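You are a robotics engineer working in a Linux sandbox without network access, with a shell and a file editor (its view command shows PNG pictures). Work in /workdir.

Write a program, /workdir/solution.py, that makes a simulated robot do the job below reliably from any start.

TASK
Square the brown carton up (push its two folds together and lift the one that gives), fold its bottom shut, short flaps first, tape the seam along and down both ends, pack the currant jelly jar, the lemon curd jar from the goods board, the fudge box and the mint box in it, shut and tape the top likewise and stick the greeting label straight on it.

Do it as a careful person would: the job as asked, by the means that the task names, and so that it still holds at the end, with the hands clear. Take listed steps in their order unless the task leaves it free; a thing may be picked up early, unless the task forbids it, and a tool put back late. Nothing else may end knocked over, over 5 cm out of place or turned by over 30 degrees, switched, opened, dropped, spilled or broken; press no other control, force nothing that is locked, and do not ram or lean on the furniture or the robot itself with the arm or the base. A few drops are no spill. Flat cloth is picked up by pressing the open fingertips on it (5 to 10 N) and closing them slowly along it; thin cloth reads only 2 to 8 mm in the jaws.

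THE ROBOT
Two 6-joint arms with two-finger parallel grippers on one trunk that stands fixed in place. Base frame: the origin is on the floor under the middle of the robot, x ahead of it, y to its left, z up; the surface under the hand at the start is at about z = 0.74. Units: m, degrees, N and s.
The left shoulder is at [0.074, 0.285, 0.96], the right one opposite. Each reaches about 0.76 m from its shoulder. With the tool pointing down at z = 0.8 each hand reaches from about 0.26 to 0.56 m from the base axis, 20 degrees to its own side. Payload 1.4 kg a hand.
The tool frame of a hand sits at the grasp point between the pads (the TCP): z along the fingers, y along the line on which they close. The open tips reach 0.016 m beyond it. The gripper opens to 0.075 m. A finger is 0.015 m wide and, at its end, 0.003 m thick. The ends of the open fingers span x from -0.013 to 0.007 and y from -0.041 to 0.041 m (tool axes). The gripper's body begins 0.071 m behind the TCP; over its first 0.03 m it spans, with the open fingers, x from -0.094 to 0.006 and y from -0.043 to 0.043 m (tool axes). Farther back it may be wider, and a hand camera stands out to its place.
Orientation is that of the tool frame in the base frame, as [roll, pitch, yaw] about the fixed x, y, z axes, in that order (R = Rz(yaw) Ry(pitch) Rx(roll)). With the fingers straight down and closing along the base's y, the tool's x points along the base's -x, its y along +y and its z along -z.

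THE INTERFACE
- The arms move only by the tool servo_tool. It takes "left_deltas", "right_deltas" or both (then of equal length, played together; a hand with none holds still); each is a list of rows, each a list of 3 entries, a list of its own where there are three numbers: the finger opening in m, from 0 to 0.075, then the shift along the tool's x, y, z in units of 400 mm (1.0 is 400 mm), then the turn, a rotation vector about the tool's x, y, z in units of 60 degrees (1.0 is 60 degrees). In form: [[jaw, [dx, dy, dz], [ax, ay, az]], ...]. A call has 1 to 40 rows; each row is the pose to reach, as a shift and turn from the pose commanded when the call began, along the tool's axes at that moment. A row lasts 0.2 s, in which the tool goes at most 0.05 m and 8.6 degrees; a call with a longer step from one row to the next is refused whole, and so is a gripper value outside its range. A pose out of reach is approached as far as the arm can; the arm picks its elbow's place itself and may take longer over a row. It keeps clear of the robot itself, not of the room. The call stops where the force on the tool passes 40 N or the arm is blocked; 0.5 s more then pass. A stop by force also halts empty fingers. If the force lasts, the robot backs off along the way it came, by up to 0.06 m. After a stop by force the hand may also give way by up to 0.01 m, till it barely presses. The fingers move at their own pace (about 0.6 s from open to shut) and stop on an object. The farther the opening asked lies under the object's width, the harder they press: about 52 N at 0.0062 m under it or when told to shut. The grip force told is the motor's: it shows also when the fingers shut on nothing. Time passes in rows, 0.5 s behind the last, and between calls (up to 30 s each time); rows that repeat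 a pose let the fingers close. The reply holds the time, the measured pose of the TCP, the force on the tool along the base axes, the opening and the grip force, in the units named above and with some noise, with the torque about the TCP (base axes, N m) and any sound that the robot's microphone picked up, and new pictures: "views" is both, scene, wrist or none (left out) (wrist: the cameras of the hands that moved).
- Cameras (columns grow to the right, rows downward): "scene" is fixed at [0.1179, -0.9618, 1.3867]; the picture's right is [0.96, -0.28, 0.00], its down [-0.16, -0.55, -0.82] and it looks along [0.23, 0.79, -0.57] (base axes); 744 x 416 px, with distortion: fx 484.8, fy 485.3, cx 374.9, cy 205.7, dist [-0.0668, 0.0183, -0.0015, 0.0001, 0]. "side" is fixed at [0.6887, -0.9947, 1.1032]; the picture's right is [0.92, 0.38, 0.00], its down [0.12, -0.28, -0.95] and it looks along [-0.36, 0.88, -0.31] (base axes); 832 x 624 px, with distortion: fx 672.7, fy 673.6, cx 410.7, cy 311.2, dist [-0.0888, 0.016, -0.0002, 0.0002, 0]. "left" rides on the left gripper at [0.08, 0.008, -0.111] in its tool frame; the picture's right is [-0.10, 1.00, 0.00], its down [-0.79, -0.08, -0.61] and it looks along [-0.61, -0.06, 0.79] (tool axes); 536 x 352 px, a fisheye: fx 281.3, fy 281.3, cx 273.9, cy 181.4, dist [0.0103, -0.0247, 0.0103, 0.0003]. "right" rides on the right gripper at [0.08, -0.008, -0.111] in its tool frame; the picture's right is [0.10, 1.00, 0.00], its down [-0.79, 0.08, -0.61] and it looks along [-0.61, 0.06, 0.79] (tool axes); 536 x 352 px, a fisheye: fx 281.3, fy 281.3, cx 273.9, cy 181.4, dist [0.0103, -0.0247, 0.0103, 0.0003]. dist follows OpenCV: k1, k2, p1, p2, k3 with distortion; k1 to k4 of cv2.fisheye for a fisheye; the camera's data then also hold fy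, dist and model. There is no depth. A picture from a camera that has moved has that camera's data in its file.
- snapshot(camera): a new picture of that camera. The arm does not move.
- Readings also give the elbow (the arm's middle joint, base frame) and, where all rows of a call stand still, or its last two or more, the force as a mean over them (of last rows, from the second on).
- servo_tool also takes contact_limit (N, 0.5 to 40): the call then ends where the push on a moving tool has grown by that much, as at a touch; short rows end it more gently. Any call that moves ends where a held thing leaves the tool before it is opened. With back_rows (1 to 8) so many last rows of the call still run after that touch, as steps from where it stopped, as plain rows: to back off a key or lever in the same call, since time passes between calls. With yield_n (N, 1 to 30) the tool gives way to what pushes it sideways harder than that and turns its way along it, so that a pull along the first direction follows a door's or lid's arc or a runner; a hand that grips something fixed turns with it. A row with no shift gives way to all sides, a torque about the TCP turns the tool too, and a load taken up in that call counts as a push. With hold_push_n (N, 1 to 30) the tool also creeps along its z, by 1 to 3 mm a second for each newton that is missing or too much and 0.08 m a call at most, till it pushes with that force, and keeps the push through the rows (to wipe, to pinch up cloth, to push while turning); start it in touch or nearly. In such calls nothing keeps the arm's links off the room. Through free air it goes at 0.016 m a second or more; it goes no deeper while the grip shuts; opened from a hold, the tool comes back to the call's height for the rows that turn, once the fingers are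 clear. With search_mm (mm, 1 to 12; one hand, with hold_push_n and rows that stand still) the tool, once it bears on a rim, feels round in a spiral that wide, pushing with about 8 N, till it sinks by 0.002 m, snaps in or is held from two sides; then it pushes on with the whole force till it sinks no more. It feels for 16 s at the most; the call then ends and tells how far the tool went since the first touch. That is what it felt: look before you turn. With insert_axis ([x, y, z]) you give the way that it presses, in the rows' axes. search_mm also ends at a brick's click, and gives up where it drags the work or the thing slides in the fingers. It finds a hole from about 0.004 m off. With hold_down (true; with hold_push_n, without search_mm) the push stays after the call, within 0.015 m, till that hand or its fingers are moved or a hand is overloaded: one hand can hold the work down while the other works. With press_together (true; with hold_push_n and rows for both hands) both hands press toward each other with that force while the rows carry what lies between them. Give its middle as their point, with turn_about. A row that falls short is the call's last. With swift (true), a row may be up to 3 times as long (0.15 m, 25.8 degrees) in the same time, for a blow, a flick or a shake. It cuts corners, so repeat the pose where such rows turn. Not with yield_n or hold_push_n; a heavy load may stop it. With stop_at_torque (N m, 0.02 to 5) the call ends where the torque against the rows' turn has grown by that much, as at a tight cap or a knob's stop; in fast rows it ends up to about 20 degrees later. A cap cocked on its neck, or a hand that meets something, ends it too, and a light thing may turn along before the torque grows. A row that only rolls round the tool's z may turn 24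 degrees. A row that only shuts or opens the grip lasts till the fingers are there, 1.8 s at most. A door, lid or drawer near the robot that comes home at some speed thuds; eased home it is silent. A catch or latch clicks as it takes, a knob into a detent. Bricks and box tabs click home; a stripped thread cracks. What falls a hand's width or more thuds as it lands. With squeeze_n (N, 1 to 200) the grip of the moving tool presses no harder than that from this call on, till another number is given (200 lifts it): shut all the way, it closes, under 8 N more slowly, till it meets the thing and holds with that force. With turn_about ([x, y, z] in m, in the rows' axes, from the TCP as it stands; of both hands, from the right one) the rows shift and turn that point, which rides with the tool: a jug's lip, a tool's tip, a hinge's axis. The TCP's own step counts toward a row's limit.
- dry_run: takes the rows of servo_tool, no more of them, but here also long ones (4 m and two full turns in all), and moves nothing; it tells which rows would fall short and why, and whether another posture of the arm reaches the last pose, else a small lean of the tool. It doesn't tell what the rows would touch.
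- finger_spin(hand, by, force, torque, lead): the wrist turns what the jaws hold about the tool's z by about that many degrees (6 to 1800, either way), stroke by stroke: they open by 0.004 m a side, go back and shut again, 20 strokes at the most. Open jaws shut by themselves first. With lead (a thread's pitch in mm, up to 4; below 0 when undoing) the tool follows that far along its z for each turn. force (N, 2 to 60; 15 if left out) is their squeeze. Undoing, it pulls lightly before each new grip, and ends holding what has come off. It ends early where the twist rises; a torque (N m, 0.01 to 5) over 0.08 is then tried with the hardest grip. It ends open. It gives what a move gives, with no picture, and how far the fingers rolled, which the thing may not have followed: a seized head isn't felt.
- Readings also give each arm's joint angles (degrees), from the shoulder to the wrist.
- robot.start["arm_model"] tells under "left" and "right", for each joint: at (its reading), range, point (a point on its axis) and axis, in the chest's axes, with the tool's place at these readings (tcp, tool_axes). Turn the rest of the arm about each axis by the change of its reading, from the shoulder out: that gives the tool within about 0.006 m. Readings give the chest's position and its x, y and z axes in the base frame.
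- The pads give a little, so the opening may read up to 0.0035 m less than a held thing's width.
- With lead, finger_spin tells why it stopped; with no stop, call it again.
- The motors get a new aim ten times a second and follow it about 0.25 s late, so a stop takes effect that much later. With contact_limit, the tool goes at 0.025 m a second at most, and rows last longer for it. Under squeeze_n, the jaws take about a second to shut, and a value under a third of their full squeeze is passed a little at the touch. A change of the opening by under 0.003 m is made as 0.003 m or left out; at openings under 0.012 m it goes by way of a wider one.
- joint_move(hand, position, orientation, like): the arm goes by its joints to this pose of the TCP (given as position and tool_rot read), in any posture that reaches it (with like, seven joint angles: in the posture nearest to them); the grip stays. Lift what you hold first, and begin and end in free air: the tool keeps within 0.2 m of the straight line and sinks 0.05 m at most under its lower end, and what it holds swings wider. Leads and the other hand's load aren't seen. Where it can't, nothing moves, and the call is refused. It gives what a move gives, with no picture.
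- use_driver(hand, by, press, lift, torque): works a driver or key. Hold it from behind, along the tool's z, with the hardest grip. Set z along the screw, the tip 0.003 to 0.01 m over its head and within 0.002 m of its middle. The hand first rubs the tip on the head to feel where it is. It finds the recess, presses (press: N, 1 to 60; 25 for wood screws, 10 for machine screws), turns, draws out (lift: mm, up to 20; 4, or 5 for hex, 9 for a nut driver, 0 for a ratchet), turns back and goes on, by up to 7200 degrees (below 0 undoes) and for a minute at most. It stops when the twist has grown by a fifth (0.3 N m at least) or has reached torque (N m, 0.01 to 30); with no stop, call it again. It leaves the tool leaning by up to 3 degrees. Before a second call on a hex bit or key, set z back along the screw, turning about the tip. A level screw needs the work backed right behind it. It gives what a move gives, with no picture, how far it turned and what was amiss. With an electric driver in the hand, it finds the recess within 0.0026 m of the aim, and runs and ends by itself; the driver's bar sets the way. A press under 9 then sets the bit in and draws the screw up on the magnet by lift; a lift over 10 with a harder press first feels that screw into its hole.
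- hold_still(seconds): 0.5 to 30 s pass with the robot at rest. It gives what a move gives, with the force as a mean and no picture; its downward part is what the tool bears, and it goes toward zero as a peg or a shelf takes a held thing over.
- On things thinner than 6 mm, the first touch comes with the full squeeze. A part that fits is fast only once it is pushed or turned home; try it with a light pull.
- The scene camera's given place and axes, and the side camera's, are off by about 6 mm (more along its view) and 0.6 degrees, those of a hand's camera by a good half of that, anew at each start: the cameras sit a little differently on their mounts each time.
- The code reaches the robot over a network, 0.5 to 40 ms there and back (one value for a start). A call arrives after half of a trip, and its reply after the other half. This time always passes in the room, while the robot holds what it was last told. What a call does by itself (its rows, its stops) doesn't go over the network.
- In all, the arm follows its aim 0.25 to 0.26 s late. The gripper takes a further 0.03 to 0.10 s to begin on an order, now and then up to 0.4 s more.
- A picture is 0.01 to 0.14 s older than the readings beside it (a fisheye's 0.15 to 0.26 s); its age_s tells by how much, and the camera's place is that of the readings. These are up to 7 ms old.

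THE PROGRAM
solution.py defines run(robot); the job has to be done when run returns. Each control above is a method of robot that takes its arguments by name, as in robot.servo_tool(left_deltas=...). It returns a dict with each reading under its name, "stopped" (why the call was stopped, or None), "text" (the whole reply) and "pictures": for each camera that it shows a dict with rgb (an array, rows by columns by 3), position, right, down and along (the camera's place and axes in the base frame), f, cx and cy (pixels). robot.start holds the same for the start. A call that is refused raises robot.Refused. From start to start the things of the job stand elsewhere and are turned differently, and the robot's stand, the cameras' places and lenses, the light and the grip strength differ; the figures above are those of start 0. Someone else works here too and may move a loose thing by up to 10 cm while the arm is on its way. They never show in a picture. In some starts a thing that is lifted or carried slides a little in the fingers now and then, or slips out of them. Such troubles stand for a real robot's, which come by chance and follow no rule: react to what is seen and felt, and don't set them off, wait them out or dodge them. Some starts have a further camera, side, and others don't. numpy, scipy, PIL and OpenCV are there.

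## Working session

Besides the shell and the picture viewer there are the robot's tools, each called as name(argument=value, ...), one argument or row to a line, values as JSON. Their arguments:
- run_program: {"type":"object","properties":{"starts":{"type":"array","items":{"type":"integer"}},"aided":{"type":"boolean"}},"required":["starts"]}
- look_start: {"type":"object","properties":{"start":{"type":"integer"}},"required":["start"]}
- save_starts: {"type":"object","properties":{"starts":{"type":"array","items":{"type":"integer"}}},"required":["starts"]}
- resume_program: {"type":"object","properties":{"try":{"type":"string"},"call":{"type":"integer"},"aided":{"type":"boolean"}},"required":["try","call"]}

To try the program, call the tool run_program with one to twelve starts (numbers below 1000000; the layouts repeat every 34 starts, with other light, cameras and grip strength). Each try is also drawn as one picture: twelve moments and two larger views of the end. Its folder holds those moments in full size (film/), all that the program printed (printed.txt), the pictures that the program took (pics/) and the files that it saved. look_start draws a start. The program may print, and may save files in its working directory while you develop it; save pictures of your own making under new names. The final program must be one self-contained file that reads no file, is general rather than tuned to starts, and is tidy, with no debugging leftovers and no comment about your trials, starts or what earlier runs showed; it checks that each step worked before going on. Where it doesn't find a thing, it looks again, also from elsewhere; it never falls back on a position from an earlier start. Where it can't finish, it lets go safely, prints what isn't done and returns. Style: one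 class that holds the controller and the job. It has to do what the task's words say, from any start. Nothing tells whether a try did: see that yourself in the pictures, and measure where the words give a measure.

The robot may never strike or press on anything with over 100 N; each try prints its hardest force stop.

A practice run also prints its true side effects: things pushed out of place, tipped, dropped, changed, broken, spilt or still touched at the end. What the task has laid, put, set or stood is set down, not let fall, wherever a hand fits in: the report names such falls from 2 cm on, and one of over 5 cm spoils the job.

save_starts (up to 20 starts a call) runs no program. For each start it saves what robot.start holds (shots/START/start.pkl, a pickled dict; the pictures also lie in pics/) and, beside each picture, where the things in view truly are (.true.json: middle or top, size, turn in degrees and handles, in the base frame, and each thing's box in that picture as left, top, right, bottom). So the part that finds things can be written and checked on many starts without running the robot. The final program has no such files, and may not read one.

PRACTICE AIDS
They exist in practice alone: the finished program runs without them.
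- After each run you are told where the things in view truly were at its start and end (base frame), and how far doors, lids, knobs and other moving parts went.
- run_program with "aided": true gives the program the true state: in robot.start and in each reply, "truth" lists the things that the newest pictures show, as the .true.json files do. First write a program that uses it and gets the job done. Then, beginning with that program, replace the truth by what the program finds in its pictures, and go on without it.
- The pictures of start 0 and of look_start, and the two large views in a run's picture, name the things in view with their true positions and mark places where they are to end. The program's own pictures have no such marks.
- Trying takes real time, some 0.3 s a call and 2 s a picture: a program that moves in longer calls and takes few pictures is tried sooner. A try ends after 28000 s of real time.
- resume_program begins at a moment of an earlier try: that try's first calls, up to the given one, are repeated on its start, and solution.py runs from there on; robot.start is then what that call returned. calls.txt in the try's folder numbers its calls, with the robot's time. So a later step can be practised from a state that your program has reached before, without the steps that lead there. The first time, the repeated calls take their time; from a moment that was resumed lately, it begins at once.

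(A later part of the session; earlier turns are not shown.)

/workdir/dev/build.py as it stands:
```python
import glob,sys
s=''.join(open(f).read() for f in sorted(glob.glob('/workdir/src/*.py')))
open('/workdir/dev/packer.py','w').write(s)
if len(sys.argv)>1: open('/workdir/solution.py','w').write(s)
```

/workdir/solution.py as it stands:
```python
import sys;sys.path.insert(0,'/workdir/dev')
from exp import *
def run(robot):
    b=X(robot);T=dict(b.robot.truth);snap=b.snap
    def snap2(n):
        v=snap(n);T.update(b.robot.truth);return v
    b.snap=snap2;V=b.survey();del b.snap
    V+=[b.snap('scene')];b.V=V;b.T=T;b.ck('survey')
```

```bash
cd /workdir; cat dev/exp_old.py; cat dev/e_square.py
```

```text
"development harness: logs calls, checkpoints state, prints truth"
import os,sys,pickle,subprocess
exec(open('/workdir/dev/build.py').read().replace('len(sys.argv)>1','False'))
from packer import *
np.set_printoptions(precision=4,suppress=True,linewidth=170)
HZ=dict(front=.051,back=.051,left=.047,right=.047)
CACHE={}
class Proxy:
    def __init__(s,robot,n=0): s.r=robot;s.start=robot.start;s.Refused=getattr(robot,'Refused',Exception);s.n=n;s.truth={}
    def __getattr__(s,k):
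        if k.startswith('__'):raise AttributeError(k)
        def f(**kw):
            r=getattr(s.r,k)(**kw);s.n+=1
            if r.get('truth'):s.truth={t['name']:t for t in r['truth']}
            ex=[l for l in r['text'].split('\n') if l and not l.startswith(('time','left_','right_','chest','left joints allow','right joints allow','truth','taken','stops so far','stopped in'))]
            if ex or r['stopped']:print(f'   [{s.n}]',r['stopped'],ex)
            return r
        return f
class Fake:
    def __init__(s,n): s.start=pickle.load(open(f'/workdir/shots/{n}/start.pkl','rb'))
class X(CartonPacker):
    def __init__(s,robot,ck=None):
        super().__init__(Proxy(robot))
        if ck:
            d=pickle.load(open('/workdir/runs/'+ck+'.pkl','rb'));s.robot.n=d.pop('n');s.robot.truth=d.pop('truth',{});d['obstacles'].update(s.obstacles);s.__dict__.update(d)
        else:
            s.robot.truth={t['name']:t for t in robot.start.get('truth',[])}
    def ck(s,name):
        d={k:v for k,v in s.__dict__.items() if k not in('robot','box')};d['n']=s.robot.n;d['truth']=s.robot.truth
        pickle.dump(d,open(name+'.pkl','wb'));print('CK',name,'call',s.robot.n,'t',s.reply['time'])
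    def rep(s,tag='',hs=HANDS):
        o=f"[{s.robot.n}] {s.reply['time']:.0f}s {tag}"
        for h in hs:
            T=s.tool(h);A=s.aimed(h);t=place(T,[0,0,TIP])
            o+=f" |{h[0]} tip{t.round(3)} e{((t-place(A,[0,0,TIP]))*1000).round(0)} r{np.degrees(rotvec(T[:3,:3]@A[:3,:3].T)).round(0)} F{np.round(s.reply[h+'_ft_force'])} w{s.width(h)*1000:.1f}"
        print(o.replace('. ',' ').replace('.]',']').replace('  ',' ').replace('  ',' '))
    def state(s,c='scene'):
        v=s.snap(c);o=''
        for n,t in sorted(s.robot.truth.items()):
            if n=='brown carton':o=f"C{t['centre']} yaw{t['yaw']} tilt{t['tilt']} "+o
            elif 'now' in t:o+=' '+''.join(w[0] if w!='back' else 'K' for w in n.split()[2:])+f"={t['now']:.0f}"
            elif 'gun' in n:o+=f" gun{t['centre']} {t['yaw']} {t['tilt']}"
        print('     ',o);return v
    def cheat(s,n):
        import json,glob
        C=pickle.load(open('/workdir/tmp/cheat.pkl','rb'))[n]
        for h in HANDS:s.offset[h],s.stand[h],s.mount[h]=C[h];s.goal[h]=s.joints(h)
        s.fixed={k:C[k] for k in('scene','side')}
        T={}
        for f in glob.glob(f'/workdir/shots/{n}/pics/*.true.json'):T.update({t['name']:t for t in json.load(open(f))['things']})
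        for k,t in T.items():
            if 'jar' in k or 'box' in k or 'board' in k:s.obstacles['goods '+k]=block(pose(t['centre'],spin(2,t['yaw'])),t['size'],.027 if 'jar' in k else 0)
        t=T['greeting label'];s.obstacles['feeder']=block(pose(np.r_[t['centre'][:2],.777],spin(2,t['yaw']))@pose([0,.02,0]),[.12,.15,.08])
        c=s.view('scene',s.robot.start['pictures']['scene'])
        hsv=cv2.cvtColor(c.rgb,cv2.COLOR_RGB2HSV);m=(((hsv[...,0]<6)|(hsv[...,0]>174))&(hsv[...,1]>120)).astype(np.uint8)
        k,l,st,ce=cv2.connectedComponentsWithStats(m);P=[s.on_level(c,ce[i],.795)[0] for i in range(1,k) if st[i,4]>400]
        s.hub=max([p for p in P if p[1]<-.3],key=lambda p:p[0]);s.obstacles['gun']=block(pose(np.r_[s.hub[:2],.77]),[.11,.11,.06],.055)
        s.T=T;return T
    def best(s,h,pts,ok=lambda R:True,cost=lambda R:0,jaw=0,skip=2,**k):
        "orientation that reaches all tip points with most room"
        g=np.array(np.meshgrid(np.arange(-180,180,15),np.arange(0,100,7.5),np.arange(-180,180,10),indexing='ij')).reshape(3,-1)
        R=attitude(*g);R=R[np.broadcast_to(ok(R),len(R))]
        T=np.stack([tip_at(p,R) for p in pts],1);i,wv=s.choose(h,T,cost(R),jaw=jaw,skip=skip,**k)
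        print('best',h,'x',R[i][:,0].round(2),'z',R[i][:,2].round(2),round(wv,4),np.degrees(s.solve(h,T[i,0])[0]).round());return R[i]
    def frame(s):
        c=s.robot.truth.get('brown carton',s.T['brown carton']);a=np.radians(c['yaw']);u=np.array([np.cos(a),np.sin(a),0]);return u,np.cross(UP,u),np.r_[c['centre'][:2],.74]
    def gunframe(s):
        t=s.robot.truth['red tape gun'];return pose(t['centre'],spin(2,t['yaw']))@pose([.0333,.006,0])
    def takegun(s,G,mass=.4):
        s.inhand=inverse(s.tool('right'))@G
        balls=np.array([(0,0,0,.06),(.06,-.035,0,.03),(.11,-.059,.013,.015),(.11,-.059,-.013,.015),(-.12,-.023,0,.02),(-.15,-.023,0,.02),(-.175,-.023,0,.02)])
        balls[:,:3]=place(s.inhand,balls[:,:3]);s.load['right']=SimpleNamespace(mass=mass,centre=place(s.inhand,[-.01,-.015,0]),balls=balls);s.obstacles.pop('gun',0)
    def roller(s,p,n,m,phi):
        "tool pose with roller centre at p"
        n,m=np.array(n,float),np.array(m,float);c,k=np.cos(np.radians(phi)),np.sin(np.radians(phi))
        return pose(p,np.stack([c*n+k*m,k*n-c*m,np.cross(m,n)],1))@pose([-.11,.059,0])@inverse(s.inhand)
    def torques(s,h):
        q=s.solve(h,s.stand[h]@s.sent[h])[0]-s.solve(h,s.stand[h]@s.read_pose(h))[0];return q*JOINT_STIFFNESS
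    def rr(s,tag=''):
        f=lambda T:place(T@s.inhand,[.11,-.059,0]);p=f(s.tool('right'))
        print(f"[{s.robot.n}] {s.reply['time']:.0f}s",tag,'roller',p.round(3),'e',((p-f(s.aimed('right')))*1e3).round(),'r',np.degrees(rotvec(s.tool('right')[:3,:3]@s.aimed('right')[:3,:3].T)).round(),'F',np.round(s.reply['right_ft_force']),'w',s.width('right'))
    def low(s,R,jaw):
        "tool point of the lower finger's inner tip edge"
        return np.array([0,-np.sign(R[2,1])*jaw/2,TIP])
    def at(s,p,R,pt): return pose(p-R@pt,R)
    def cartonballs(s,B,tool):
        p=np.array([(x,y,z,.012) for x in(-.095,0,.095) for y in(-.065,0,.065) for z in(-.116,-.04,.04,.116) if x or y])
        p[:,:3]=place(inverse(tool)@B,p[:,:3]);return SimpleNamespace(mass=.15,centre=(inverse(tool)@B)[:3,3],balls=p)
    def sides(s,B,shear=0):
        "frames of the four walls: origin middle, x along the wall, y outward, z toward the top"
        d=spin(2,shear)@EY;out={}
        for name,c,n,L in(('front',.0767*d,EY,.21),('back',-.0767*d,-EY,.21),('right',.1062*EX,spin(2,shear)@EX,.15),('left',-.1062*EX,-spin(2,shear)@EX,.15)):
            out[name]=(B@pose(c,np.stack([np.cross(n,UP),n,UP],1)),L)
        return out
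    def plates(s,B,shear=0,ang={}):
        for k in[k for k in s.obstacles if k.startswith('c ')]:del s.obstacles[k]
        for name,(F,L) in s.sides(B,shear).items():
            s.obstacles['c wall '+name]=block(F,[L,.0035,.101])
            for end,sg in(('top',1),('bottom',-1)):
                s.obstacles[f'c {end} {name}']=block(F@pose([0,0,sg*HZ[name]],spin(0,sg*ang.get(end+' '+name,0)))@pose([0,0,sg*.038]),[L-.004,.0035,.076])
    def box(s):
        "carton frame and shear from the truth"
        t=s.robot.truth;P=lambda n:np.array(t['brown carton'+n]['centre'])
        c=t['brown carton'];ax={}
        walls={k:P(n) for k,n in(('front',''),('back',' back wall'),('left',' left wall'),('right',' right wall')) if 'brown carton'+n in t}
        a=[t[k]['now'] if 'back' not in k else 180-t[k]['now'] for k in t if k.endswith('wall')];sh=90-a[0] if a else s.shear
        A,Bp=[],[];S=s.sides(np.eye(4),sh)
        for k,(F,L) in S.items():
            if k in walls:A.append(F[:3,3]);Bp.append(walls[k])
            for e,sg in(('top',1),('bottom',-1)):
                f=t.get(f'brown carton {k} {e} flap')
                if f:A.append(place(F,[0,0,sg*HZ[k]]));Bp.append(f['pivot']);A.append(place(F@pose([0,0,sg*HZ[k]],spin(0,sg*f['now'])),[0,0,sg*.038]));Bp.append(f['centre'])
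        A,Bp=np.array(A),np.array(Bp);R=Rotation.align_vectors(Bp-Bp.mean(0),A-A.mean(0))[0].as_matrix()
        s.B=pose(Bp.mean(0)-R@A.mean(0),R);s.shear=sh
        s.ang={**getattr(s,'ang',{}),**{f'{k.split()[3]} {k.split()[2]}':v['now'] for k,v in t.items() if k.endswith('flap')}}
        s.plates(s.B,sh,s.ang);print('box',s.B[:3,3].round(3),'x',s.B[:3,0].round(2),'z',s.B[:3,2].round(2),'shear',round(sh,1),'res',np.abs(place(s.B,A)-Bp).max().round(4));return s.B
    def regrip(s,ends,end='bottom',hands=HANDS):
        "carry the carton by a flap to the best of the given poses [(pose,cost)]"
        B=s.B;S=s.sides(B,s.shear);sg=1 if end=='top' else -1;res=[]
        for hand in hands:
          for flap,(F,L) in S.items():
            g=[(x,th,fl) for x in np.linspace(-L/2+.02,L/2-.02,7) for th in range(-70,71,10) for fl in(1,-1)]
            G=inverse(B)@F@np.array([pose([x,0,sg*.113],aim(-sg*np.cos(np.radians(th))*UP+np.sin(np.radians(th))*EX,fl*EX)) for x,th,fl in g])
            T0=B@G;q,m=s.solve(hand,np.stack([shifted(T0,-.04*T0[:,:3,2]),T0],1));c=s.clearance(hand,q,other=False,jaw=.03,ignore=[f'c {end} '+flap]).min(1);m=m.min(1)
            for E,cost in ends:
                m2=s.solve(hand,np.stack([E@G,shifted(E@G,.02*UP)],1))[1].min(1);v=np.minimum.reduce([m,m2,c*1e3,m*0+15]);i=np.argmax(v-.02*np.abs(np.array(g)[:,0])*1e3)
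                res.append((v[i]-cost,hand,flap,g[i],G[i],E))
        v,hand,flap,g,G,E=max(res,key=lambda r:r[0]);print('regrip',round(v),hand,flap,np.round(g,3),heading(E[:3,0]))
        T=B@G;z=T[:3,2]
        s.go(hand,shifted(T,-.04*z),.03);s.settle(hand);s.line(**{hand:T},speed=.05);s.settle(hand);s.grip(hand,0);s.rep('gripped',[hand]);s.state('side')
        for k in[k for k in s.obstacles if k.startswith('c ')]:del s.obstacles[k]
        s.load[hand]=s.cartonballs(B,T)
        s.line(**{hand:shifted(T,.04*UP)},speed=.05);s.rep('up',[hand]);s.state('side')
        F=E@G;s.go(hand,shifted(F,.02*UP),speed=.15);s.rep('over',[hand]);s.state('side');s.box()
        for k in[k for k in s.obstacles if k.startswith('c ')]:del s.obstacles[k]
        s.line(**{hand:F},speed=.03);s.load[hand]=None;s.grip(hand,.03);s.line(**{hand:shifted(F,-.045*F[:3,2])});s.state('side');s.box()
    def lathe_plan(s,Bs,right,left,at=0.0,verbose=True,drv='left',tail='right'):
        "two-hand pinch along carton poses; returns worth, tool paths and contact normals"
        S=s.sides(np.eye(4),s.shear);keep=dict(s.obstacles);K=len(Bs);t=np.linspace(0,1,K)
        for k in[k for k in s.obstacles if k.startswith('c ')]:del s.obstacles[k]
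        solid=[[block(B@F,[L,.0035,.256]) for F,L in S.values()] for B in Bs]
        FR,FL=S[right][0],S[left][0]
        g=np.array(np.meshgrid(np.arange(0,360,15),np.arange(-50,51,12.5),np.arange(-50,51,12.5),indexing='ij')).reshape(3,-1)
        beta=g[1][:,None]+(g[2]-g[1])[:,None]*t
        R=spin(1,g[0])[:,None]@spin(0,90)@spin(1,beta)
        pt=np.stack([np.where(beta>0,-.005,.006)*np.minimum(abs(beta)/10,1),0*beta,0*beta+TIP],-1)
        TR=np.array(Bs)@FR@pose([0,.00175,at]-np.einsum('okij,okj->oki',R,pt),R)
        def pick(hand,T,jaw,cost):
            q,m=s.solve(hand,T);m=m.min(1)-500*(np.abs(np.diff(q,axis=1)).max((1,2))>1.5);k=np.argsort(cost-np.minimum(m,20))[:300]
            c=np.min([s.clearance(hand,q[k,j],jaw=jaw,skip=6,other=False,extra=solid[j]) for j in range(K)],0)*1e3
            c2=np.min([s.clearance(hand,q[k,j],jaw=jaw,skip=14,other=False,extra=solid[j]) for j in range(K)],0)*1e3
            v=np.minimum.reduce([m[k],c2,c*3+6,c*0+20])-cost[k];i=np.argmax(v);return k[i],v[i],m[k[i]],c[i],c2[i]
        i,*vr=pick(drv,TR,.075,.03*abs(g[1]-g[2])+.01*(abs(g[1])+abs(g[2])))
        nL=np.array([(B@FL)[:3,1] for B in Bs]);pL=np.array([place(B@FL,[0,.00175,at]) for B in Bs])
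        h=np.array(np.meshgrid(np.arange(0,181,15),np.arange(30,91,10),np.arange(-180,180,30),[0,1],indexing='ij')).reshape(4,-1)
        hd=np.unwrap(np.arctan2(nL[:,1],nL[:,0]));RL=attitude(h[0][:,None]+h[3][:,None]*np.degrees(hd-hd[0]),h[1][:,None]+0*t,h[2][:,None]+0*t)
        TL=tip_at(pL+.003*nL,RL);cost=8*(1+np.einsum('oki,ki->ok',RL[...,2],nL).max(1))
        j,*vl=pick(tail,TL,0,cost);s.obstacles=keep
        if verbose:print('lathe R',g[:,i],np.round(vr),'L',h[:,j],np.round(vl))
        return min(vr[0],vl[0]),TL[j],TR[i],pL,np.array([place(B@FR,[0,.00175,at]) for B in Bs])
    def turnpath(s,B0,axis,angle,yaw,xy,top,z1,K=7):
        "lift, turn about a carton axis while yawing, set down"
        out=[B0]
        for t in np.linspace(0,1,K):
            R=spin(2,yaw*t)@B0[:3,:3]@rotation(np.radians(angle*t)*np.array(axis));c=B0[:3,3]+(np.r_[xy,0]-B0[:3,3])*t
            low=(np.abs(R[2])*[.115,.077,.128]).sum();out.append(pose([c[0],c[1],max(.74+low+top,0)],R))
        return out+[pose(np.r_[xy,z1],R)]
    def lathe(s,Bs,a,c,at=0.0,F=4,cam='side'):
        v,TR,TL,pR,pL=s.lathe_plan(Bs,a,c,at);n=unit(pL-pR)
        s.go('left',shifted(TL[0],.015*n[0]),OPEN);s.go('right',shifted(TR[0],-.015*n[0]),0);s.settle(*HANDS)
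        s.line(TL[0],TR[0],speed=.02);s.lean(left=-F*n[0],right=F*n[0]);s.rep('pinch');s.state(cam);s.ck('pinch')
        for i,j in((1,2),(2,4),(4,len(Bs)-3),(len(Bs)-3,len(Bs)-1),(len(Bs)-1,len(Bs))):
            if j<=i:continue
            s.line(TL[i:j],TR[i:j],speed=.04,turn_speed=20,push={'left':-F*n[i:j]+.7*UP,'right':F*n[i:j]+.7*UP});s.rep(j);s.state(cam)
            s.box();print('   want',Bs[j-1][:3,3].round(3),np.degrees(rotvec(s.B[:3,:3]@Bs[j-1][:3,:3].T)).round())
        s.lean(left=0*UP,right=0*UP);s.line(shifted(TL[-1],.025*n[-1]),shifted(TR[-1],-.025*n[-1]),speed=.04);s.state(cam);s.box()
    def clear(s):
        for k in[k for k in s.obstacles if k.startswith('c ')]:del s.obstacles[k]
    def flapframe(s,end,name,a):
        "origin hinge middle, x along hinge, y outward normal, z along the flap"
        F,L=s.sides(s.B,s.shear)[name]
        if end=='bottom':F=F@pose(matrix=spin(1,180))
        return F@pose([0,0,HZ[name]],spin(0,a))
    def foldplan(s,hand,end,name,angles,r=.06,xs=(-.04,-.02,0,.02,.04),other=False,ignore=(),verbose=True):
        g=np.array(np.meshgrid(np.arange(-180,180,20),np.arange(0,61,10),np.arange(-180,180,20),xs,indexing='ij')).reshape(4,-1)
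        R=attitude(*g[:3]);r=np.broadcast_to(r,len(angles));Fs=[s.flapframe(end,name,a) for a in angles]
        T=np.stack([tip_at(place(F,np.c_[g[3],0*g[3]+.005,0*g[3]+k]),R) for F,k in zip(Fs,r)],1)
        q,m=s.solve(hand,T);m=m.min(1);k=np.flatnonzero((m>3)&(np.abs(np.diff(q,axis=1)).max((1,2))<1.5));k=k[np.argsort(-m[k])][:1500]
        c=np.min([s.clearance(hand,q[k,j],jaw=0,skip=14,other=other,ignore=[f'c {end} {name}',*ignore],extra=[block(F@pose([0,0,.037]),[.15,.0035,.075])]) for j,F in enumerate(Fs)],0)*1e3
        v=np.minimum(np.minimum(m[k],20),c*2)-abs(g[3][k])*50+.02*c;i=k[np.argmax(v)]
        if verbose:print('fold',hand,name,g[:,i],'m',m[i].round(),'c',c[np.argmax(v)].round(),'x',R[i][:,0].round(2),'z',R[i][:,2].round(2))
        return lambda a,rr=r[0],out=0:tip_at(place(s.flapframe(end,name,a),[g[3][i],.005+out,rr]),R[i])
    def gripplan(s,end,name,angles,hands=HANDS,depth=.02,other=False,verbose=True):
        L=.15 if name in('left','right') else .21;res=[]
        g=np.array(np.meshgrid(np.linspace(-L/2+.015,L/2-.015,9),np.arange(-60,61,10),[1,-1],indexing='ij')).reshape(3,-1);th=np.radians(g[1])[:,None]
        G=tip_at(np.c_[g[0],0*g[0],0*g[0]+.075-depth],aim(-np.cos(th)*UP+np.sin(th)*EX,g[2][:,None]*EX))
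        T=np.stack([s.flapframe(end,name,a)@G for a in angles],1)
        for h in hands:
            q,m=s.solve(h,T);m=m.min(1);c=s.clearance(h,q,jaw=.004,other=other,ignore=[f'c {end} {name}']).min(1)*1e3
            v=np.minimum(m,c);i=np.argmax(v);res.append((v[i],h,G[i]))
            if verbose:print('grip',name,h,g[:,i],m[i].round(),c[i].round())
        return max(res,key=lambda r:r[0])
    def creasepose(s,g,a,mid=55,jaw=.03):
        "tool pose in the frame of the upright flap; g=(x,theta0,flip,theta1,gamma1)"
        t=np.clip((a-mid)/30,0,1);R=spin(0,min(a,mid)*(1-t)+g[4]*t)@spin(1,g[1]*(1-t)+g[3]*t)@spin(2,90-90*g[2])@DOWN
        p=np.stack([g[0],0*g[0]+.002*(a>mid),0*g[0]+np.interp(a,[mid,125],[.056,.052])],-1)@spin(0,a).T
        return pose(p-np.einsum('...ij,...j->...i',R,np.stack([0*g[2],g[2]*jaw/2*(a>mid),0*g[2]+TIP],-1)),R)
    def creaseplan(s,end,name,hands=HANDS,mid=55,last=122,other=False,verbose=True,jaw=.03):
        L=.15 if name in('left','right') else .21;F=lambda a:s.flapframe(end,name,a);ig=[f'c {end} {name}']
        key=(end,name,mid,last,tuple(round(s.ang.get(f'{end} {k}',0),-1) for k in('left','right','front','back')))
        if key not in CACHE:
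            g=np.array(np.meshgrid(np.linspace(-L/2+.015,L/2-.015,9),np.arange(-60,61,10),[1,-1],np.arange(-40,41,10),[-20,-5,10,25],indexing='ij')).reshape(5,-1);g=g[:,abs(g[1]-g[3])<=30]
            T=np.stack([s.creasepose(g,a,mid) for a in(0,mid/2,mid,mid+1,mid+15,min(mid+30,last),last)],1);T=np.concatenate([shifted(T[:,:1],-.03*T[:,:1,:3,2]),T],1)
            bl=s.hand_balls(jaw)[4:];W=F(0)@T;P=np.einsum('okij,nj->okni',W[...,:3,:3],bl[:,:3])+W[:,:,None,:3,3]
            c=np.min([(s.distance(P,o)-bl[:,3]).min((1,2)) for n,o in s.obstacles.items() if n.startswith('c ') and n not in ig],0)*1e3
            CACHE[key]=(g[:,c>0],T[c>0],c[c>0])
        g,T,c=CACHE[key];res=[]
        for h in hands:
            q,m=s.solve(h,F(0)@T);m=m.min(1);v=np.minimum(np.minimum(m,c),15)+.02*(np.minimum(m,30)+c)-.02*abs(g[1]-g[3])
            k=np.argsort(-v)[:30];v=np.minimum(v[k],s.clearance(h,q[k],jaw=jaw,skip=14,other=other,ignore=ig).min(1)*1e3+3);i=k[v.argmax()];res.append((v.max(),h,g[:,i],m[i],c[i]))
        v,h,gi,m,c=max(res,key=lambda r:r[0])
        if verbose:print('crease',name,h,gi,np.round([v,m,c]))
        return SimpleNamespace(v=v,hand=h,g=gi,G=s.creasepose(gi,0),F=F,sy=gi[2],jaw=jaw,mid=mid,last=last,roll=lambda a:F(0)@s.creasepose(gi,a,mid))
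    def bend(s,p,to,cam='side',press=7,a0=0):
        h=p.hand;T=p.F(a0)@p.G
        s.go(h,shifted(T,-.03*T[:3,2]),.03);s.settle(h);s.line(**{h:T},speed=.05);s.grip(h,0)
        s.bearing[h]=place(inverse(p.G),[0,0,0]);s.lean(**{h:-press*UP})
        for a in to:
            s.line(**{h:[p.F(x)@p.G for x in np.linspace(a0,a,5)[1:]]},speed=.05,turn_speed=25);a0=a;s.rep(a,[h]);s.state(cam)
    def rollover(s,p,F=6,wait=15,cam='side',leave=True):
        h=p.hand;s.jaw[h]=p.jaw;s.bearing[h]=np.array([0,p.sy*p.jaw/2,TIP]);inw=-p.F(0)[:3,1]
        s.line(**{h:p.roll(p.mid+2)},speed=.03,hold=2,push={h:-F*UP+inw})
        s.line(**{h:[p.roll(k) for k in np.linspace(p.mid,p.last,8)[1:]]},speed=.04,turn_speed=25,hold=1,push={h:-F*UP});s.rep(p.last,[h])
        if wait:s.robot.hold_still(seconds=wait)
        s.state(cam)
        if leave:
            s.line(**{h:[p.roll(k) for k in(p.last-17,max(p.last-37,p.mid+2))]+[shifted(p.roll(max(p.last-37,p.mid+20)),.03*UP),shifted(p.roll(max(p.last-37,p.mid+20)),.05*UP-.02*p.roll(85)[:3,2])]},speed=.06,push={h:[0*UP]*3});s.bearing[h]=TIP*UP;s.state(cam);s.box()
    def sideplan(s,end,name,angles,hands=HANDS,other=False,verbose=True):
        "grip near a corner of the flap, also from the side"
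        L=.15 if name in('left','right') else .21;res=[]
        g=np.array(np.meshgrid([-1,1],np.arange(0,101,10),[1,-1],[.045,.055],indexing='ij')).reshape(4,-1);th=np.radians(g[1]*g[0])[:,None]
        G=tip_at(np.c_[-g[0]*(L/2-.022),0*g[0],g[3]],aim(-np.cos(th)*UP+np.sin(th)*EX,g[2][:,None]*(np.cos(th)*EX+np.sin(th)*UP)))
        T=np.stack([s.flapframe(end,name,a)@G for a in angles],1);T=np.concatenate([shifted(T[:,:1],-.035*T[:,:1,:3,2]),T],1)
        for h in hands:
            q,m=s.solve(h,T);m=m.min(1)-500*(np.abs(np.diff(q,axis=1)).max((1,2))>1.5);c=s.clearance(h,q,jaw=.004,other=other,ignore=[f'c {end} {name}']).min(1)*1e3
            v=np.minimum(np.minimum(m,c*2+4),20)+.01*m;i=np.argmax(v);res.append(SimpleNamespace(v=v[i],hand=h,G=G[i],F=lambda a:s.flapframe(end,name,a)))
            if verbose:print('side',name,h,g[:,i],m[i].round(),c[i].round())
        return max(res,key=lambda r:r.v)
    def pickgun(s,G,g):
        T=G@g;s.obstacles.pop('gun',0);up=shifted(T,-.06*T[:3,2]);s.obstacles['gun']=block(G@pose([-.03,-.02,0]),[.33,.12,.055])
        s.go('right',up,.05);s.settle('right');s.line(right=T,speed=.06);s.settle('right');s.grip('right',0);s.takegun(G,.46);s.load['right'].mass=0;s.rep('gun',['right'])
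        s.load['right'].mass=.46;s.line(right=shifted(T,.04*UP),speed=.05,hold=1)
    def putgun(s,G):
        T=G@inverse(s.inhand);s.go('right',shifted(T,.03*UP),speed=.15);s.line(right=shifted(T,.003*UP),speed=.03);s.load['right']=None;s.line(right=T,hold=2);s.grip('right',.05);s.line(right=shifted(T,-.06*T[:3,2]))
        s.obstacles['gun']=block(G@pose([-.03,-.02,0]),[.33,.12,.055])
    def rl(s,tag=''):
        "roller in carton terms: along, across, height over the top"
        m=s.B[:3,0];c=place(s.B,[0,0,.0528*np.sign(s.B[2,2])]);A=np.stack([m,np.cross(UP,m),UP]);p=place(s.tool('right')@s.inhand,[.11,-.059,0])
        F=A@np.array(s.reply['right_ft_force']);print(f"[{s.robot.n}]",tag,(A@(p-c)*1e3).round(),'F',F.round())
    def pinchplan(s,hand,pts,n,other=False):
        "constant orientation that presses along n at all points"
        g=np.array(np.meshgrid(np.arange(-180,180,10),np.arange(30,75,7.5),np.arange(-180,180,15),indexing='ij')).reshape(3,-1);R=attitude(*g);R=R[R[...,2]@n>.45]
        T=np.stack([tip_at(p,R) for p in pts],1);wall=block(pose(np.mean(pts,0)+.1*n,aim(UP,n)),[.2,.4,.45])
        i,v=s.choose(hand,T,.01*(1-R[...,2]@n),enough=.012,jaw=0,skip=14,other=other,extra=[wall]);print('pinch',hand,round(v,4),'x',R[i][:,0].round(2),'z',R[i][:,2].round(2),s.solve(hand,T[i])[1].round())
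        return R[i]
import sys;sys.path.insert(0,'/workdir/dev')
from exp import *
def run(robot):
    b=X(robot);b.cheat(3)
    u,w,C=b.frame();M=np.array([u,w,UP]);W=lambda *p:C+np.array(p)@M
    b.obstacles['c']=block(pose(W(-.02,.005,.08),M.T),[.25,.25,.15])
    up=-.01
    RL=b.best('left',[W(up,-.128,.008)],lambda R:(R[:,:,2]@w>.5)&(abs(R[:,:,0]@w)<.1)&(R[:,2,2]<-.6),skip=14,enough=.012,other=False)
    del b.obstacles['c']
    sy=np.sign(RL[:,1]@w);pt=np.array([.006 if RL[2,0]<0 else -.005,sy*.003,TIP]);b.bearing['left']=pt
    L=lambda d,z:b.at(W(up,d,z),RL,pt);tip=lambda:((place(b.tool('left'),pt)-C)@M.T*1e3).round(1)
    b.go('right',tip_at(W(.27,-.11,.1),DOWN),0);b.go('left',L(-.145,.025),0);b.line(L(-.14,.009),speed=.03);b.settle('left',within=0,tries=1);print(tip())
    arc=lambda a:W(.105+.15*np.cos(np.radians(a)),-.11,.0015+.15*np.sin(np.radians(a)))
    RR=b.best('right',[arc(a) for a in(2,45,90,115)],lambda R:(R[:,:,2]@u<-.1)&(R[:,:,2]@u>-.45)&(abs(R[:,:,0]@u)<.1),skip=14,enough=.02)
    b.line(L(-.119,.009),speed=.02,hold=1);print(tip());b.state('left')
    b.line(L(-.119,.005),speed=.02,push={'left':-3*UP});b.lean(left=-12*UP);print(tip());b.state('left')
    u,w,C=b.frame();M=np.array([u,w,UP])
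    b.go('right',tip_at(arc(2)+.015*u+.02*UP,RR),0);b.line(right=tip_at(arc(2)+.012*u,RR),speed=.04);b.settle('right');b.rep()
    b.line(right=tip_at(arc(2),RR),speed=.02);b.lean(left=-12*UP+7*u,right=-7*u);b.rep();b.ck('touch')
    for a in(10,20,35,55,75,90):
        c,s=np.cos(np.radians(a)),np.sin(np.radians(a));f=-(7-4*a/90)*(c*u+s*UP)+(min(a/20,1)*3+c)*(c*UP-s*u)
        b.line([b.aimed('left')],[tip_at(arc(a),RR)],speed=.05,push={'right':f,'left':-12*UP-(f@u)*u},hold=1);b.rep(a);b.state('side');b.ck(f'a{a}')
```

```bash
cd /workdir; for r in 028 036 044 048; do echo "#### $r"; cat runs/${r}_start3/solution.py; done
```

```text
#### 028
import sys;sys.path.insert(0,'/workdir/dev')
from exp import *
def run(robot):
    b=X(robot,'026_start3/sq')
    u,w,C=b.frame();M=np.array([u,w,UP]);W=lambda *p:C+np.array(p)@M;RR=b.aimed('right')[:3,:3]
    arc=lambda a,r=.15:W(.105+r*np.cos(np.radians(a)),-.11,-.002+r*np.sin(np.radians(a)))
    def to(A,T,r=.15):
        a=A[-1];c,s=np.cos(np.radians(a)),np.sin(np.radians(a));f=T*(c*UP-s*u)
        b.line([b.aimed('left')]*len(A),[tip_at(arc(a,r),RR) for a in A],speed=.08,push={'right':f,'left':-12*UP-(f@u)*u},hold=1);b.rep(a,['right'])
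    to([90,110,125,133],3);b.state('side');to([120,100,85,65],0);b.state('side')
    b.lean(left=0*UP);L=b.aimed('left');b.line(shifted(L,-.03*w+.015*UP),speed=.05);b.state('side')
    b.obstacles['c']=block(pose(W(.013,0,.077),M.T),[.245,.256,.154])
    b.go('left',tip_at([.3,.15,.97],DOWN));b.ck('p1')
    a=np.radians(79.5);d=np.cos(a)*u+np.sin(a)*UP;n=np.cross(w,d)
    th=np.radians(45);z=np.cos(th)*w-np.sin(th)*d
    T=pose(W(.105,-.113,.002)+.075*d,aim(z,-d))
    b.go('right',shifted(T,-.06*z),.03,ignore=['c']);b.settle('right');b.line(right=T,speed=.05);b.settle('right');b.rep();b.state('right')
    b.grip('right',0);b.rep();b.state('side');b.ck('g')
    del b.obstacles['c']
    B=pose(W(0,0,.002)+.075*d,np.stack([-n*np.sign(-n@u),-d,w],1));G=inverse(B)@T
    b.load['right']=b.cartonballs(B,T)
    b.line(right=shifted(T,.06*UP),speed=.05);b.rep();b.state('side')
    F=pose([.45,-.17,.74+.128],spin(2,180)@spin(0,180))@G
    b.go('right',shifted(F,.03*UP),speed=.15);b.rep();b.state('side')
    b.line(right=F,speed=.03);b.rep();b.state('side');b.load['right']=None
    b.grip('right',.03);b.line(right=shifted(F,-.05*F[:3,2]+.02*UP));b.state('side');b.ck('p3')
#### 036
import sys;sys.path.insert(0,'/workdir/dev')
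from exp import *
def run(robot):
    b=X(robot,'028_start3/p1');del b.obstacles['c'];B=b.box()
    F,L=b.sides(B,b.shear)['left']
    th=np.radians(49)
    T=F@tip_at([.012,0,-.126+.026],aim(np.cos(th)*UP+np.sin(th)*EX,-EX));G=inverse(B)@T
    rim=place(F,[0,0,-.123]);Y=pose(rim)@pose(matrix=spin(2,-25))@pose(-rim)
    T=Y@T;z=T[:3,2];print(np.degrees(b.solve('right',T)[0]).round(),b.solve('right',T)[1],b.clearance('right',b.solve('right',T)[0],jaw=.06))
    b.go('right',shifted(T,-.05*z),.06);b.settle('right');b.line(right=T,speed=.05);b.settle('right');b.rep('at',['right']);b.state('side')
    b.grip('right',0,squeeze_n=20);b.grip('right',0,squeeze_n=200);b.rep('gripped',['right']);b.state('side');b.box();b.ck('g')
    clear=lambda:[b.obstacles.pop(k) for k in list(b.obstacles) if k.startswith('c ')]
    clear();b.load['right']=b.cartonballs(Y@B,T)
    b.line(right=shifted(T,.04*UP),speed=.05);b.rep('up',['right']);b.state('side');b.box();clear()
    E=pose([.45,-.17,.74+.128],spin(2,165)@spin(0,180))@G
    b.go('right',shifted(E,.02*UP),speed=.15);b.rep('over',['right']);b.state('side');b.box();clear();b.ck('over')
    b.line(right=E,speed=.03);b.load['right']=None;b.state('side');b.grip('right',.04);b.line(right=shifted(E,-.05*E[:3,2]));b.state('side');b.box();b.ck('p3')
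#### 044
import sys;sys.path.insert(0,'/workdir/dev')
from exp import *
def run(robot):
    b=X(robot,'036_start3/over');h='right';G=inverse(b.box())@b.tool(h);b.clear()
    E=lambda fy:pose([.42,-.19,.74+.127],spin(2,fy)@spin(0,180))@G
    print([(fy,b.solve(h,shifted(E(fy),.015*UP))[1].round()) for fy in range(90,180,10)])
    fy=min(f for f in range(110,180,5) if b.solve(h,shifted(E(f),.015*UP))[1]>4)
    b.line(right=[shifted(E(f),.015*UP) for f in np.linspace(159,fy,4)[1:]],speed=.08);b.line(right=E(fy),speed=.03);b.load[h]=None;b.grip(h,.04);b.line(right=shifted(E(fy),-.04*E(fy)[:3,2]));b.state('side');b.box()
    if b.B[1,0]<.5:b.B=E(fy)@inverse(G);b.plates(b.B,b.shear,b.ang);b.box=lambda:0
    b.ck('p3')
    for n in('left','right'):
        p=b.creaseplan('bottom',n,['right']);b.bend(p,[55]);b.rollover(p);b.ck(n)
    v,h,G=b.gripplan('bottom','front',(0,25,50),['right'])
    b.bend(SimpleNamespace(hand=h,G=G,F=lambda a:b.flapframe('bottom','front',a)),[10,20,30,50]);b.ck('long1')
#### 048
import sys;sys.path.insert(0,'/workdir/dev')
from exp import *
def run(robot):
    b=X(robot,'044_start3/right');h='left';B=b.B;far=B[:3,1];c=place(B,[0,0,-.049])
    H=tip_at(c-.02*far-.007*UP,attitude(heading(far),20))
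    b.go('right',shifted(H,.025*UP),OPEN);b.settle('right');b.line(right=H,speed=.04,push={'right':-2*UP});b.rep('hold');b.state('side')
    for n in('front','back'):
        p=b.sideplan('bottom',n,(0,25,50),[h],other=True);b.bend(p,[20,45],press=4)
        if n=='front':
            b.line(right=shifted(H,-.1*H[:3,2]+.01*UP),push={'right':0*UP});b.state('side');b.line(right=pose([.27,-.42,.97],attitude(-25,20)),speed=.2)
        b.line(left=[p.F(a)@p.G for a in(55,65,78)],speed=.05,turn_speed=25);b.rep();b.state('side')
        b.robot.hold_still(seconds=15)
        b.line(left=[p.F(a)@p.G for a in(65,50)],speed=.05,push={h:0*UP});b.grip(h,.02);T=p.F(50)@p.G;b.line(left=shifted(T,-.05*T[:3,2]));b.state('side');b.box();b.ck(n)
```

```bash
cd /workdir; for r in 049 050 052 053 064 065 066; do echo "#### $r"; cat runs/${r}_start3/solution.py; done; cat dev/t16.py; cat dev/lay.py dev/dry.py dev/show.py
```

```text
#### 049
import sys;sys.path.insert(0,'/workdir/dev')
from exp import *
def run(robot):
    b=X(robot,'048_start3/back');B=b.B;m=B[:3,0];c=place(B,[0,0,-.0528])
    G=pose([.582,-.517,.769],spin(2,-5))
    b.pickgun(G,pose([-.085,-.02,0],attitude(0,35)));G=pose([.45,-.48,.769],spin(2,55));b.putgun(G);b.state('side')
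    if 'red tape gun' in b.robot.truth and abs(b.robot.truth['red tape gun']['yaw']-55)<15:G=b.gunframe();G[2,3]=.769
    b.pickgun(G,pose([-.088,-.023,0],attitude(0,12,180)));b.state('side');b.ck('gun')
    R=attitude(heading(-m),45);H=tip_at(c+.04*m,R);print(b.solve('left',H)[1])
    b.go('left',shifted(H,.08*UP),OPEN);b.settle('left');b.line(left=shifted(H,.012*UP),speed=.04,push={'left':-9*UP});b.state('side')
    b.jaw['left']=.04;b.line(left=shifted(H,.002*UP),speed=.02,hold=3,push={'left':-14*UP});b.rep('held',['left']);b.state('side');b.box();b.ck('held')
#### 050
import sys;sys.path.insert(0,'/workdir/dev')
from exp import *
def run(robot):
    b=X(robot,'049_start3/gun');B=b.B;m=B[:3,0];c=place(B,[0,0,-.0528]);r=.013
    R=attitude(heading(-m),40);H=tip_at(c+.05*m,R);print(b.solve('left',H)[1])
    b.go('left',shifted(H,.08*UP),OPEN);b.settle('left');b.line(left=shifted(H,.02*UP),speed=.04,push={'left':-5*UP})
    b.jaw['left']=.026;b.line(left=shifted(H,.002*UP),speed=.02,hold=3,push={'left':-9*UP});b.rep('held',['left']);b.state('side');b.box()
    B=b.B;m=B[:3,0];c=place(B,[0,0,-.0528]);e=c-.108*m
    P=lambda p,phi=-15:b.roller(p,-UP,m,phi);b.bearing['right']=place(b.inhand,[.11,-.059,0])
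    b.go('right',P(e-(r+.02)*m-.04*UP));b.settle('right');b.rr('near');b.state('side');b.ck('near')
    b.line(right=P(e-r*m-.04*UP),speed=.02,hold=2,push={'right':[0*m,4*m]});b.rr('wall');b.state('side')
    b.line(right=P(e-r*m),speed=.02,push={'right':4*m+UP});b.rr('up');b.state('side')
    b.line(right=[P(e+r*(-np.cos(a)*m+np.sin(a)*UP)) for a in np.radians([30,60,90])],speed=.02,push={'right':[3*m-3*UP,2*m-5*UP]});b.rr('corner');b.state('side')
    b.line(right=P(e+r*UP+.07*m),speed=.03,push={'right':2*m-6*UP});b.rr('top');b.state('side');b.snap('right');b.snap('scene');b.ck('top')
#### 052
import sys;sys.path.insert(0,'/workdir/dev')
from exp import *
def run(robot):
    b=X(robot,'051_start3/top');B=b.B;m=B[:3,0];c=place(B,[0,0,-.0528]);r=.013
    P=lambda x,h=0,phi=-15:b.roller(c+x*m+(r+h)*UP,-UP,m,phi)
    H=b.aimed('left');b.line(left=shifted(H,.01*UP),speed=.02,push={'left':0*UP});b.line(left=shifted(H,.05*UP+.06*m));b.state('side')
    b.line(left=pose([.33,.36,.95],attitude(10,20)),speed=.2)
    b.line(right=P(-.035,.012),speed=.02,push={'right':0*UP});b.state('side');b.ck('free')
    for x,dwell in((-.013,3),(.013,0)):
        b.line(right=P(x,.008),speed=.03,push={'right':0*UP});b.settle('right',within=0);b.rl('over')
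        for F in(0,1,2,3,4,5,6,7):
            b.line(right=P(x),speed=.01,hold=1+5*dwell,push={'right':-F*UP});b.rl(F)
            if 'rip' in b.reply['text'].replace('grip',''):break
    for x in np.arange(.018,.1,.005):b.line(right=P(x,0,-15-35*x/.1),speed=.02,push={'right':1.5*m-7*UP});b.rl(round(x*1e3))
    b.state('side');b.ck('end')
#### 053
import sys;sys.path.insert(0,'/workdir/dev')
from exp import *
def run(robot):
    b=X(robot,'052_start3/end');B=b.B;m=B[:3,0];c=place(B,[0,0,-.0528]);r=.013
    P=lambda x,h=0,phi=-50:b.roller(c+x*m+(r+h)*UP,-UP,m,phi)
    b.line(right=P(.115,.01),speed=.02,push={'right':0*UP});b.rl()
    for k in range(1,7):b.line(right=P(.115,.01+.012*k),speed=.03);b.rl()
    b.state('side');b.bearing['right']=TIP*UP
    b.putgun(pose([.42,-.55,.769],spin(2,45)));b.state('side');b.box();b.ck('taped')
#### 064
import sys;sys.path.insert(0,'/workdir/dev')
from exp import *
def stage(b,B,pivot,edge,carry,yaw=0):
    "quarter turn away from the robot; pivot and edge in (far, up) from the carton's middle"
    m=B[:3,0];far=np.cross(m,UP);c=B[:3,3]+pivot[0]*far+pivot[1]*UP
    d=np.array(edge)-pivot;top=TABLE+np.hypot(*d)+.012;end=TABLE+d[0]
    way=[c,np.r_[c[:2],top]+(carry-.05)*far*.5,np.r_[c[:2],top]+(carry-.05)*far,np.r_[c[:2],(top+end)/2]+carry*far,np.r_[c[:2],end-.002]+carry*far]
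    keep=dict(b.obstacles);b.clear();R={}
    for h in HANDS:
        n=SIDE[h]*m;g=np.array(np.meshgrid(np.arange(-90,91,7.5),[1,-1],indexing='ij')).reshape(2,-1)
        t=np.cos(np.radians(g[0]))[:,None]*-UP+np.sin(np.radians(g[0]))[:,None]*far
        Rs=aim(.67*n+.74*t,g[1][:,None]*np.cross(t,n));T=np.stack([tip_at(p-.11*n,Rs) for p in way],1)
        i,v=b.choose(h,T,0,enough=.012,jaw=0,skip=14,other=False,extra=[block(pose(c+.04*far,aim(UP,n)),[.216,.3,.26])]);R[h]=Rs[i];print(h,g[:,i],round(v,4),b.solve(h,T[i])[1].round())
    b.obstacles=keep
    T=lambda ps,gap=0:{h:[tip_at(p-SIDE[h]*(.11+gap)*m,R[h]) for p in ps] for h in HANDS}
    def hinge(t):
        b.snap('side');b.box();print(t,*[(place(inverse(b.B)@b.tool(h),[0,0,TIP])*1e3).round().tolist() for h in HANDS],'theta',np.degrees(np.arctan2(-b.B[:3,2]@far,-b.B[2,2])).round())
    for h in HANDS:b.go(h,T([c],.018)[h][0],0)
    b.settle(*HANDS);b.line(**T([c]),speed=.02);b.lean(left=-8*m,right=8*m);hinge('pinch')
    for k in range(1,5):b.line(**T(way[k:k+1]),speed=.04,push={h:8*SIDE[h]*m+.5*UP*(k<3) for h in HANDS});hinge(k)
    b.lean(left=0*m,right=0*m);b.line(**T(way[-1:],.018),speed=.04);hinge('free')
    turn=rotation(np.radians(90)*np.cross(UP,far));return pose(way[-1]+.002*UP+turn@(B[:3,3]-c),turn@B[:3,:3])
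def run(robot):
    b=X(robot,'053_start3/taped')
    B=stage(b,b.B,np.array([-.045,.015]),[.0785,-.127],.08);print(B[:3,3]);b.ck('side');b.B=B;b.plates(B,0,b.ang)
    B=stage(b,B,np.array([-.04,.022]),[.0528,-.0785],.04);print(B[:3,3]);b.ck('up')
#### 065
import sys;sys.path.insert(0,'/workdir/dev')
from exp import *
def lab(b,*cams):
    for cam in cams:
        b.snap(cam);print(cam,[{k:w for k,w in v.items() if k not in('box','name')} for k,v in b.robot.truth.items() if 'label' in k])
def run(robot):
    b=X(robot,'053_start3/taped')
    t=b.T['greeting label'];L=pose(t['centre'],spin(2,t['yaw']));y=L[:3,1]
    b.obstacles['feeder']=block(L@pose([0,.025,-.038]),[.12,.11,.076])
    R=attitude(heading(y)-30,62,-90);p=place(L,[0,-.057+.018,0]);z=unit(R[:,2]*[1,1,0])
    b.go('left',tip_at(p-.05*z+.03*UP,R),.03);b.settle('left');lab(b,'left')
    b.line(left=tip_at(p-.035*z+.012*UP,R));b.line(left=tip_at(p,R),speed=.03);b.settle('left');b.rep('at',['left']);lab(b,'left','side')
    b.grip('left',0);b.rep('grip',['left']);lab(b,'left','side');b.ck('grip')
    b.line(left=tip_at(p-.03*y+.01*UP,R),speed=.03);b.rep('pull',['left']);lab(b,'left','side')
    b.line(left=tip_at(p-.1*y+.06*UP,R),speed=.05);b.rep('out',['left']);lab(b,'left','side');b.ck('out')
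#### 066
import sys;sys.path.insert(0,'/workdir/dev')
from exp import *
def lab(b,*cams):
    for cam in cams:
        b.snap(cam)
    v=b.robot.truth.get('greeting label')
    if v:print(cam,(place(inverse(b.top),v['centre'])*1e3).round(),wrap(v['yaw']+90-heading(b.top[:3,0]),180).round(),v['tilt'],v['foot_top_z'])
def run(robot):
    b=X(robot,'065_start3/out')
    m=b.B[:3,0];b.top=pose(b.B[:3,3]+.0528*UP,spin(2,heading(-m)+10));m=-b.top[:3,0];P=lambda x,z,y=-.02:place(b.top,[x,y,z])
    R=attitude(heading(-m)-30,62,-90)
    arc=lambda a:tip_at(P(.057-.095*np.cos(np.radians(a)),.095*np.sin(np.radians(a))),R)
    print(b.solve('left',np.array([arc(a) for a in(50,25,6)]))[1],b.clearance('left',b.solve('left',arc(6))[0],skip=14))
    b.go('left',shifted(arc(45),.02*UP),speed=.15);b.settle('left');lab(b,'scene','side');b.ck('over')
    b.line(left=arc(45),speed=.03);lab(b,'side')
    b.line(left=[arc(a) for a in(35,25)],speed=.03);lab(b,'side')
    b.line(left=[arc(a) for a in(15,6)],speed=.03);b.rep('low',['left']);lab(b,'left','scene','side');b.ck('low')
    Q=attitude(35,35)
    b.go('right',tip_at(P(.035,.03),Q),0);b.settle('right');b.line(right=tip_at(P(.035,0),Q),speed=.02);b.lean(right=-5*UP);b.rep('press');lab(b,'right','scene','side');b.ck('press')
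    b.jaw['left']=.014;b.line(left=shifted(arc(6),.007*UP),hold=3);b.rep('open');lab(b,'left','side')
    b.line(left=shifted(arc(6),.012*UP-.03*R[:,2]),speed=.03);b.rep('out');lab(b,'left','side')
    b.line(left=shifted(arc(6),.03*UP-.07*R[:,2]),speed=.05);b.rep('out');lab(b,'left','scene','side');b.ck('free')
from exp import *
b=X(Fake(3));r=.013
g=np.array(np.meshgrid(np.arange(-180,30,15),np.arange(15,70,10),np.arange(-180,180,30),indexing='ij')).reshape(3,-1);RL=attitude(*g)
for gx,pitch in((-.088,15),(-.12,30)):
  b.takegun(b.tool('right')@inverse(pose([gx,-.023,0],attitude(0,pitch,180))))
  print(gx,pitch)
  for zt in(.919,.846):
    for cx,cy in((.42,-.25),(.5,-.25),(.42,-.15),(.5,-.15),(.42,-.05),(.5,-.05)):
      o=f'{zt} {cx} {cy}:'
      for psi in range(90,181,15):
        m=spin(2,psi)[:,0];c=np.array([cx,cy,zt]);far=np.cross(m,UP);b.obstacles['carton']=block(pose(c-.1*UP,spin(2,psi)),[.216,.157,.2])
        T=[b.roller(c-(.108+r)*m-.04*UP,-UP,m,-15),b.roller(c-(.108+r)*m+.01*UP,-UP,m,-15),b.roller(c+r*UP,-UP,m,-30),b.roller(c+(.108+r)*m+.01*UP,-UP,m,-48),b.roller(c+(.108+r)*m-.04*UP,-UP,m,-48)]
        q,mg=b.solve('right',np.array(T));v=min(mg.min(),b.clearance('right',q,other=False,ignore=['carton']).min()*1e3)
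        if v<0:continue
        TL=np.concatenate([tip_at(c+x*m+y*far+.003*UP,RL) for x in(-.04,0,.04) for y in(0,.03)]);ql,ml=b.solve('left',TL);k=np.flatnonzero(ml>4)
        if not len(k):continue
        own=b.clearance('left',ql[k],jaw=0,skip=14,other=False)*1e3;k=k[own>6]
        cl=np.min([b.clearance('left',ql[k],jaw=0,skip=14,other=q[j],ignore=['carton']) for j in(3,4)],0)*1e3
        o+=f' {psi}:{v:.0f}/{cl.max():.0f}'
      print(o)
import json,glob,numpy as np
def truth(s):
    T={}
    for f in glob.glob(f'/workdir/shots/{s}/pics/*.true.json'):T.update({t['name']:t for t in json.load(open(f))['things']})
    return T
if __name__=='__main__':
  for s in range(34):
    T=truth(s);g=lambda n:(f"{T[n]['centre'][0]:.2f} {T[n]['centre'][1]:5.2f} {T[n]['yaw']:5.0f}" if n in T else ' '*16)
    print(f'{s:2d}',g('brown carton'),'|',g('goods board'),'|',g('red tape gun'),'|',g('greeting label'),[k for k in T if not any(w in k for w in('carton','jar','box','goods','gun','label'))])
"run solution.py against an ideal robot that follows its commands (no contacts): catches planning errors offline"
import sys;sys.path.insert(0,'/workdir/dev')
from exp import *
import runpy,os
class Dry(Fake):
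    class Refused(Exception):pass
    def __init__(s,n):
        super().__init__(n);s.r=dict(s.start);s.r['stopped']=None;s.r['text']=''
    def servo_tool(s,**k):
        s.r=dict(s.r)
        for h in HANDS:
            rows=k.get(h+'_deltas')
            if not rows:continue
            T=pose(s.r[h+'_position'],Rotation.from_euler('xyz',s.r[h+'_tool_rot'],degrees=True).as_matrix())@pose(np.array(rows[-1][1])*.4,rotation(np.radians(rows[-1][2])*60))
            s.r[h+'_position']=T[:3,3];s.r[h+'_tool_rot']=Rotation.from_matrix(T[:3,:3]).as_euler('xyz',degrees=True);s.r[h+'_width']=rows[-1][0];n=len(rows)
        s.r['time']+=n*.2+.5;return s.r
    def snapshot(s,camera):return s.r
    def hold_still(s,seconds):return s.r
f='/workdir/solution.py'
D=Dry(int(sys.argv[1]))
if len(sys.argv)>2:D.r=D.start=dict(pickle.load(open('/workdir/runs/'+sys.argv[2]+'.pkl','rb'))['reply'],pictures=D.r['pictures'])
os.chdir('/workdir/tmp');runpy.run_path(f)['run'](D)
"show.py run cols scale cam:idx ... (idx into that camera's pictures, or a call number if 3 digits); optional crop x0,y0,x1,y1 after @"
import sys,glob,cv2
from mont import mont
run=glob.glob(f'/workdir/runs/{sys.argv[1]}*')[0];ims=[];L=[]
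for a in sys.argv[4:]:
    a,_,crop=a.partition('@');cam,idx=a.split(':');fs=sorted(glob.glob(f'{run}/pics/*_{cam}.png'),key=lambda f:int(f.split('/')[-1].split('_')[0])) if cam!='film' else sorted(glob.glob(run+'/film/*.png'))
    if '~' in idx: sel=fs[slice(*[int(k) if k else None for k in idx.split('~')])]
    else: sel=[fs[int(k)] for k in idx.split(',')]
    for f in sel:
        im=cv2.imread(f)
        if crop:x0,y0,x1,y1=map(int,crop.split(','));im=im[y0:y1,x0:x1]
        ims.append((255*(im/255.)**.8).astype('uint8'));L.append(f.split('/')[-1][:-4])
mont(ims,int(sys.argv[2]),'/workdir/tmp/m1.png',float(sys.argv[3]),L)
```

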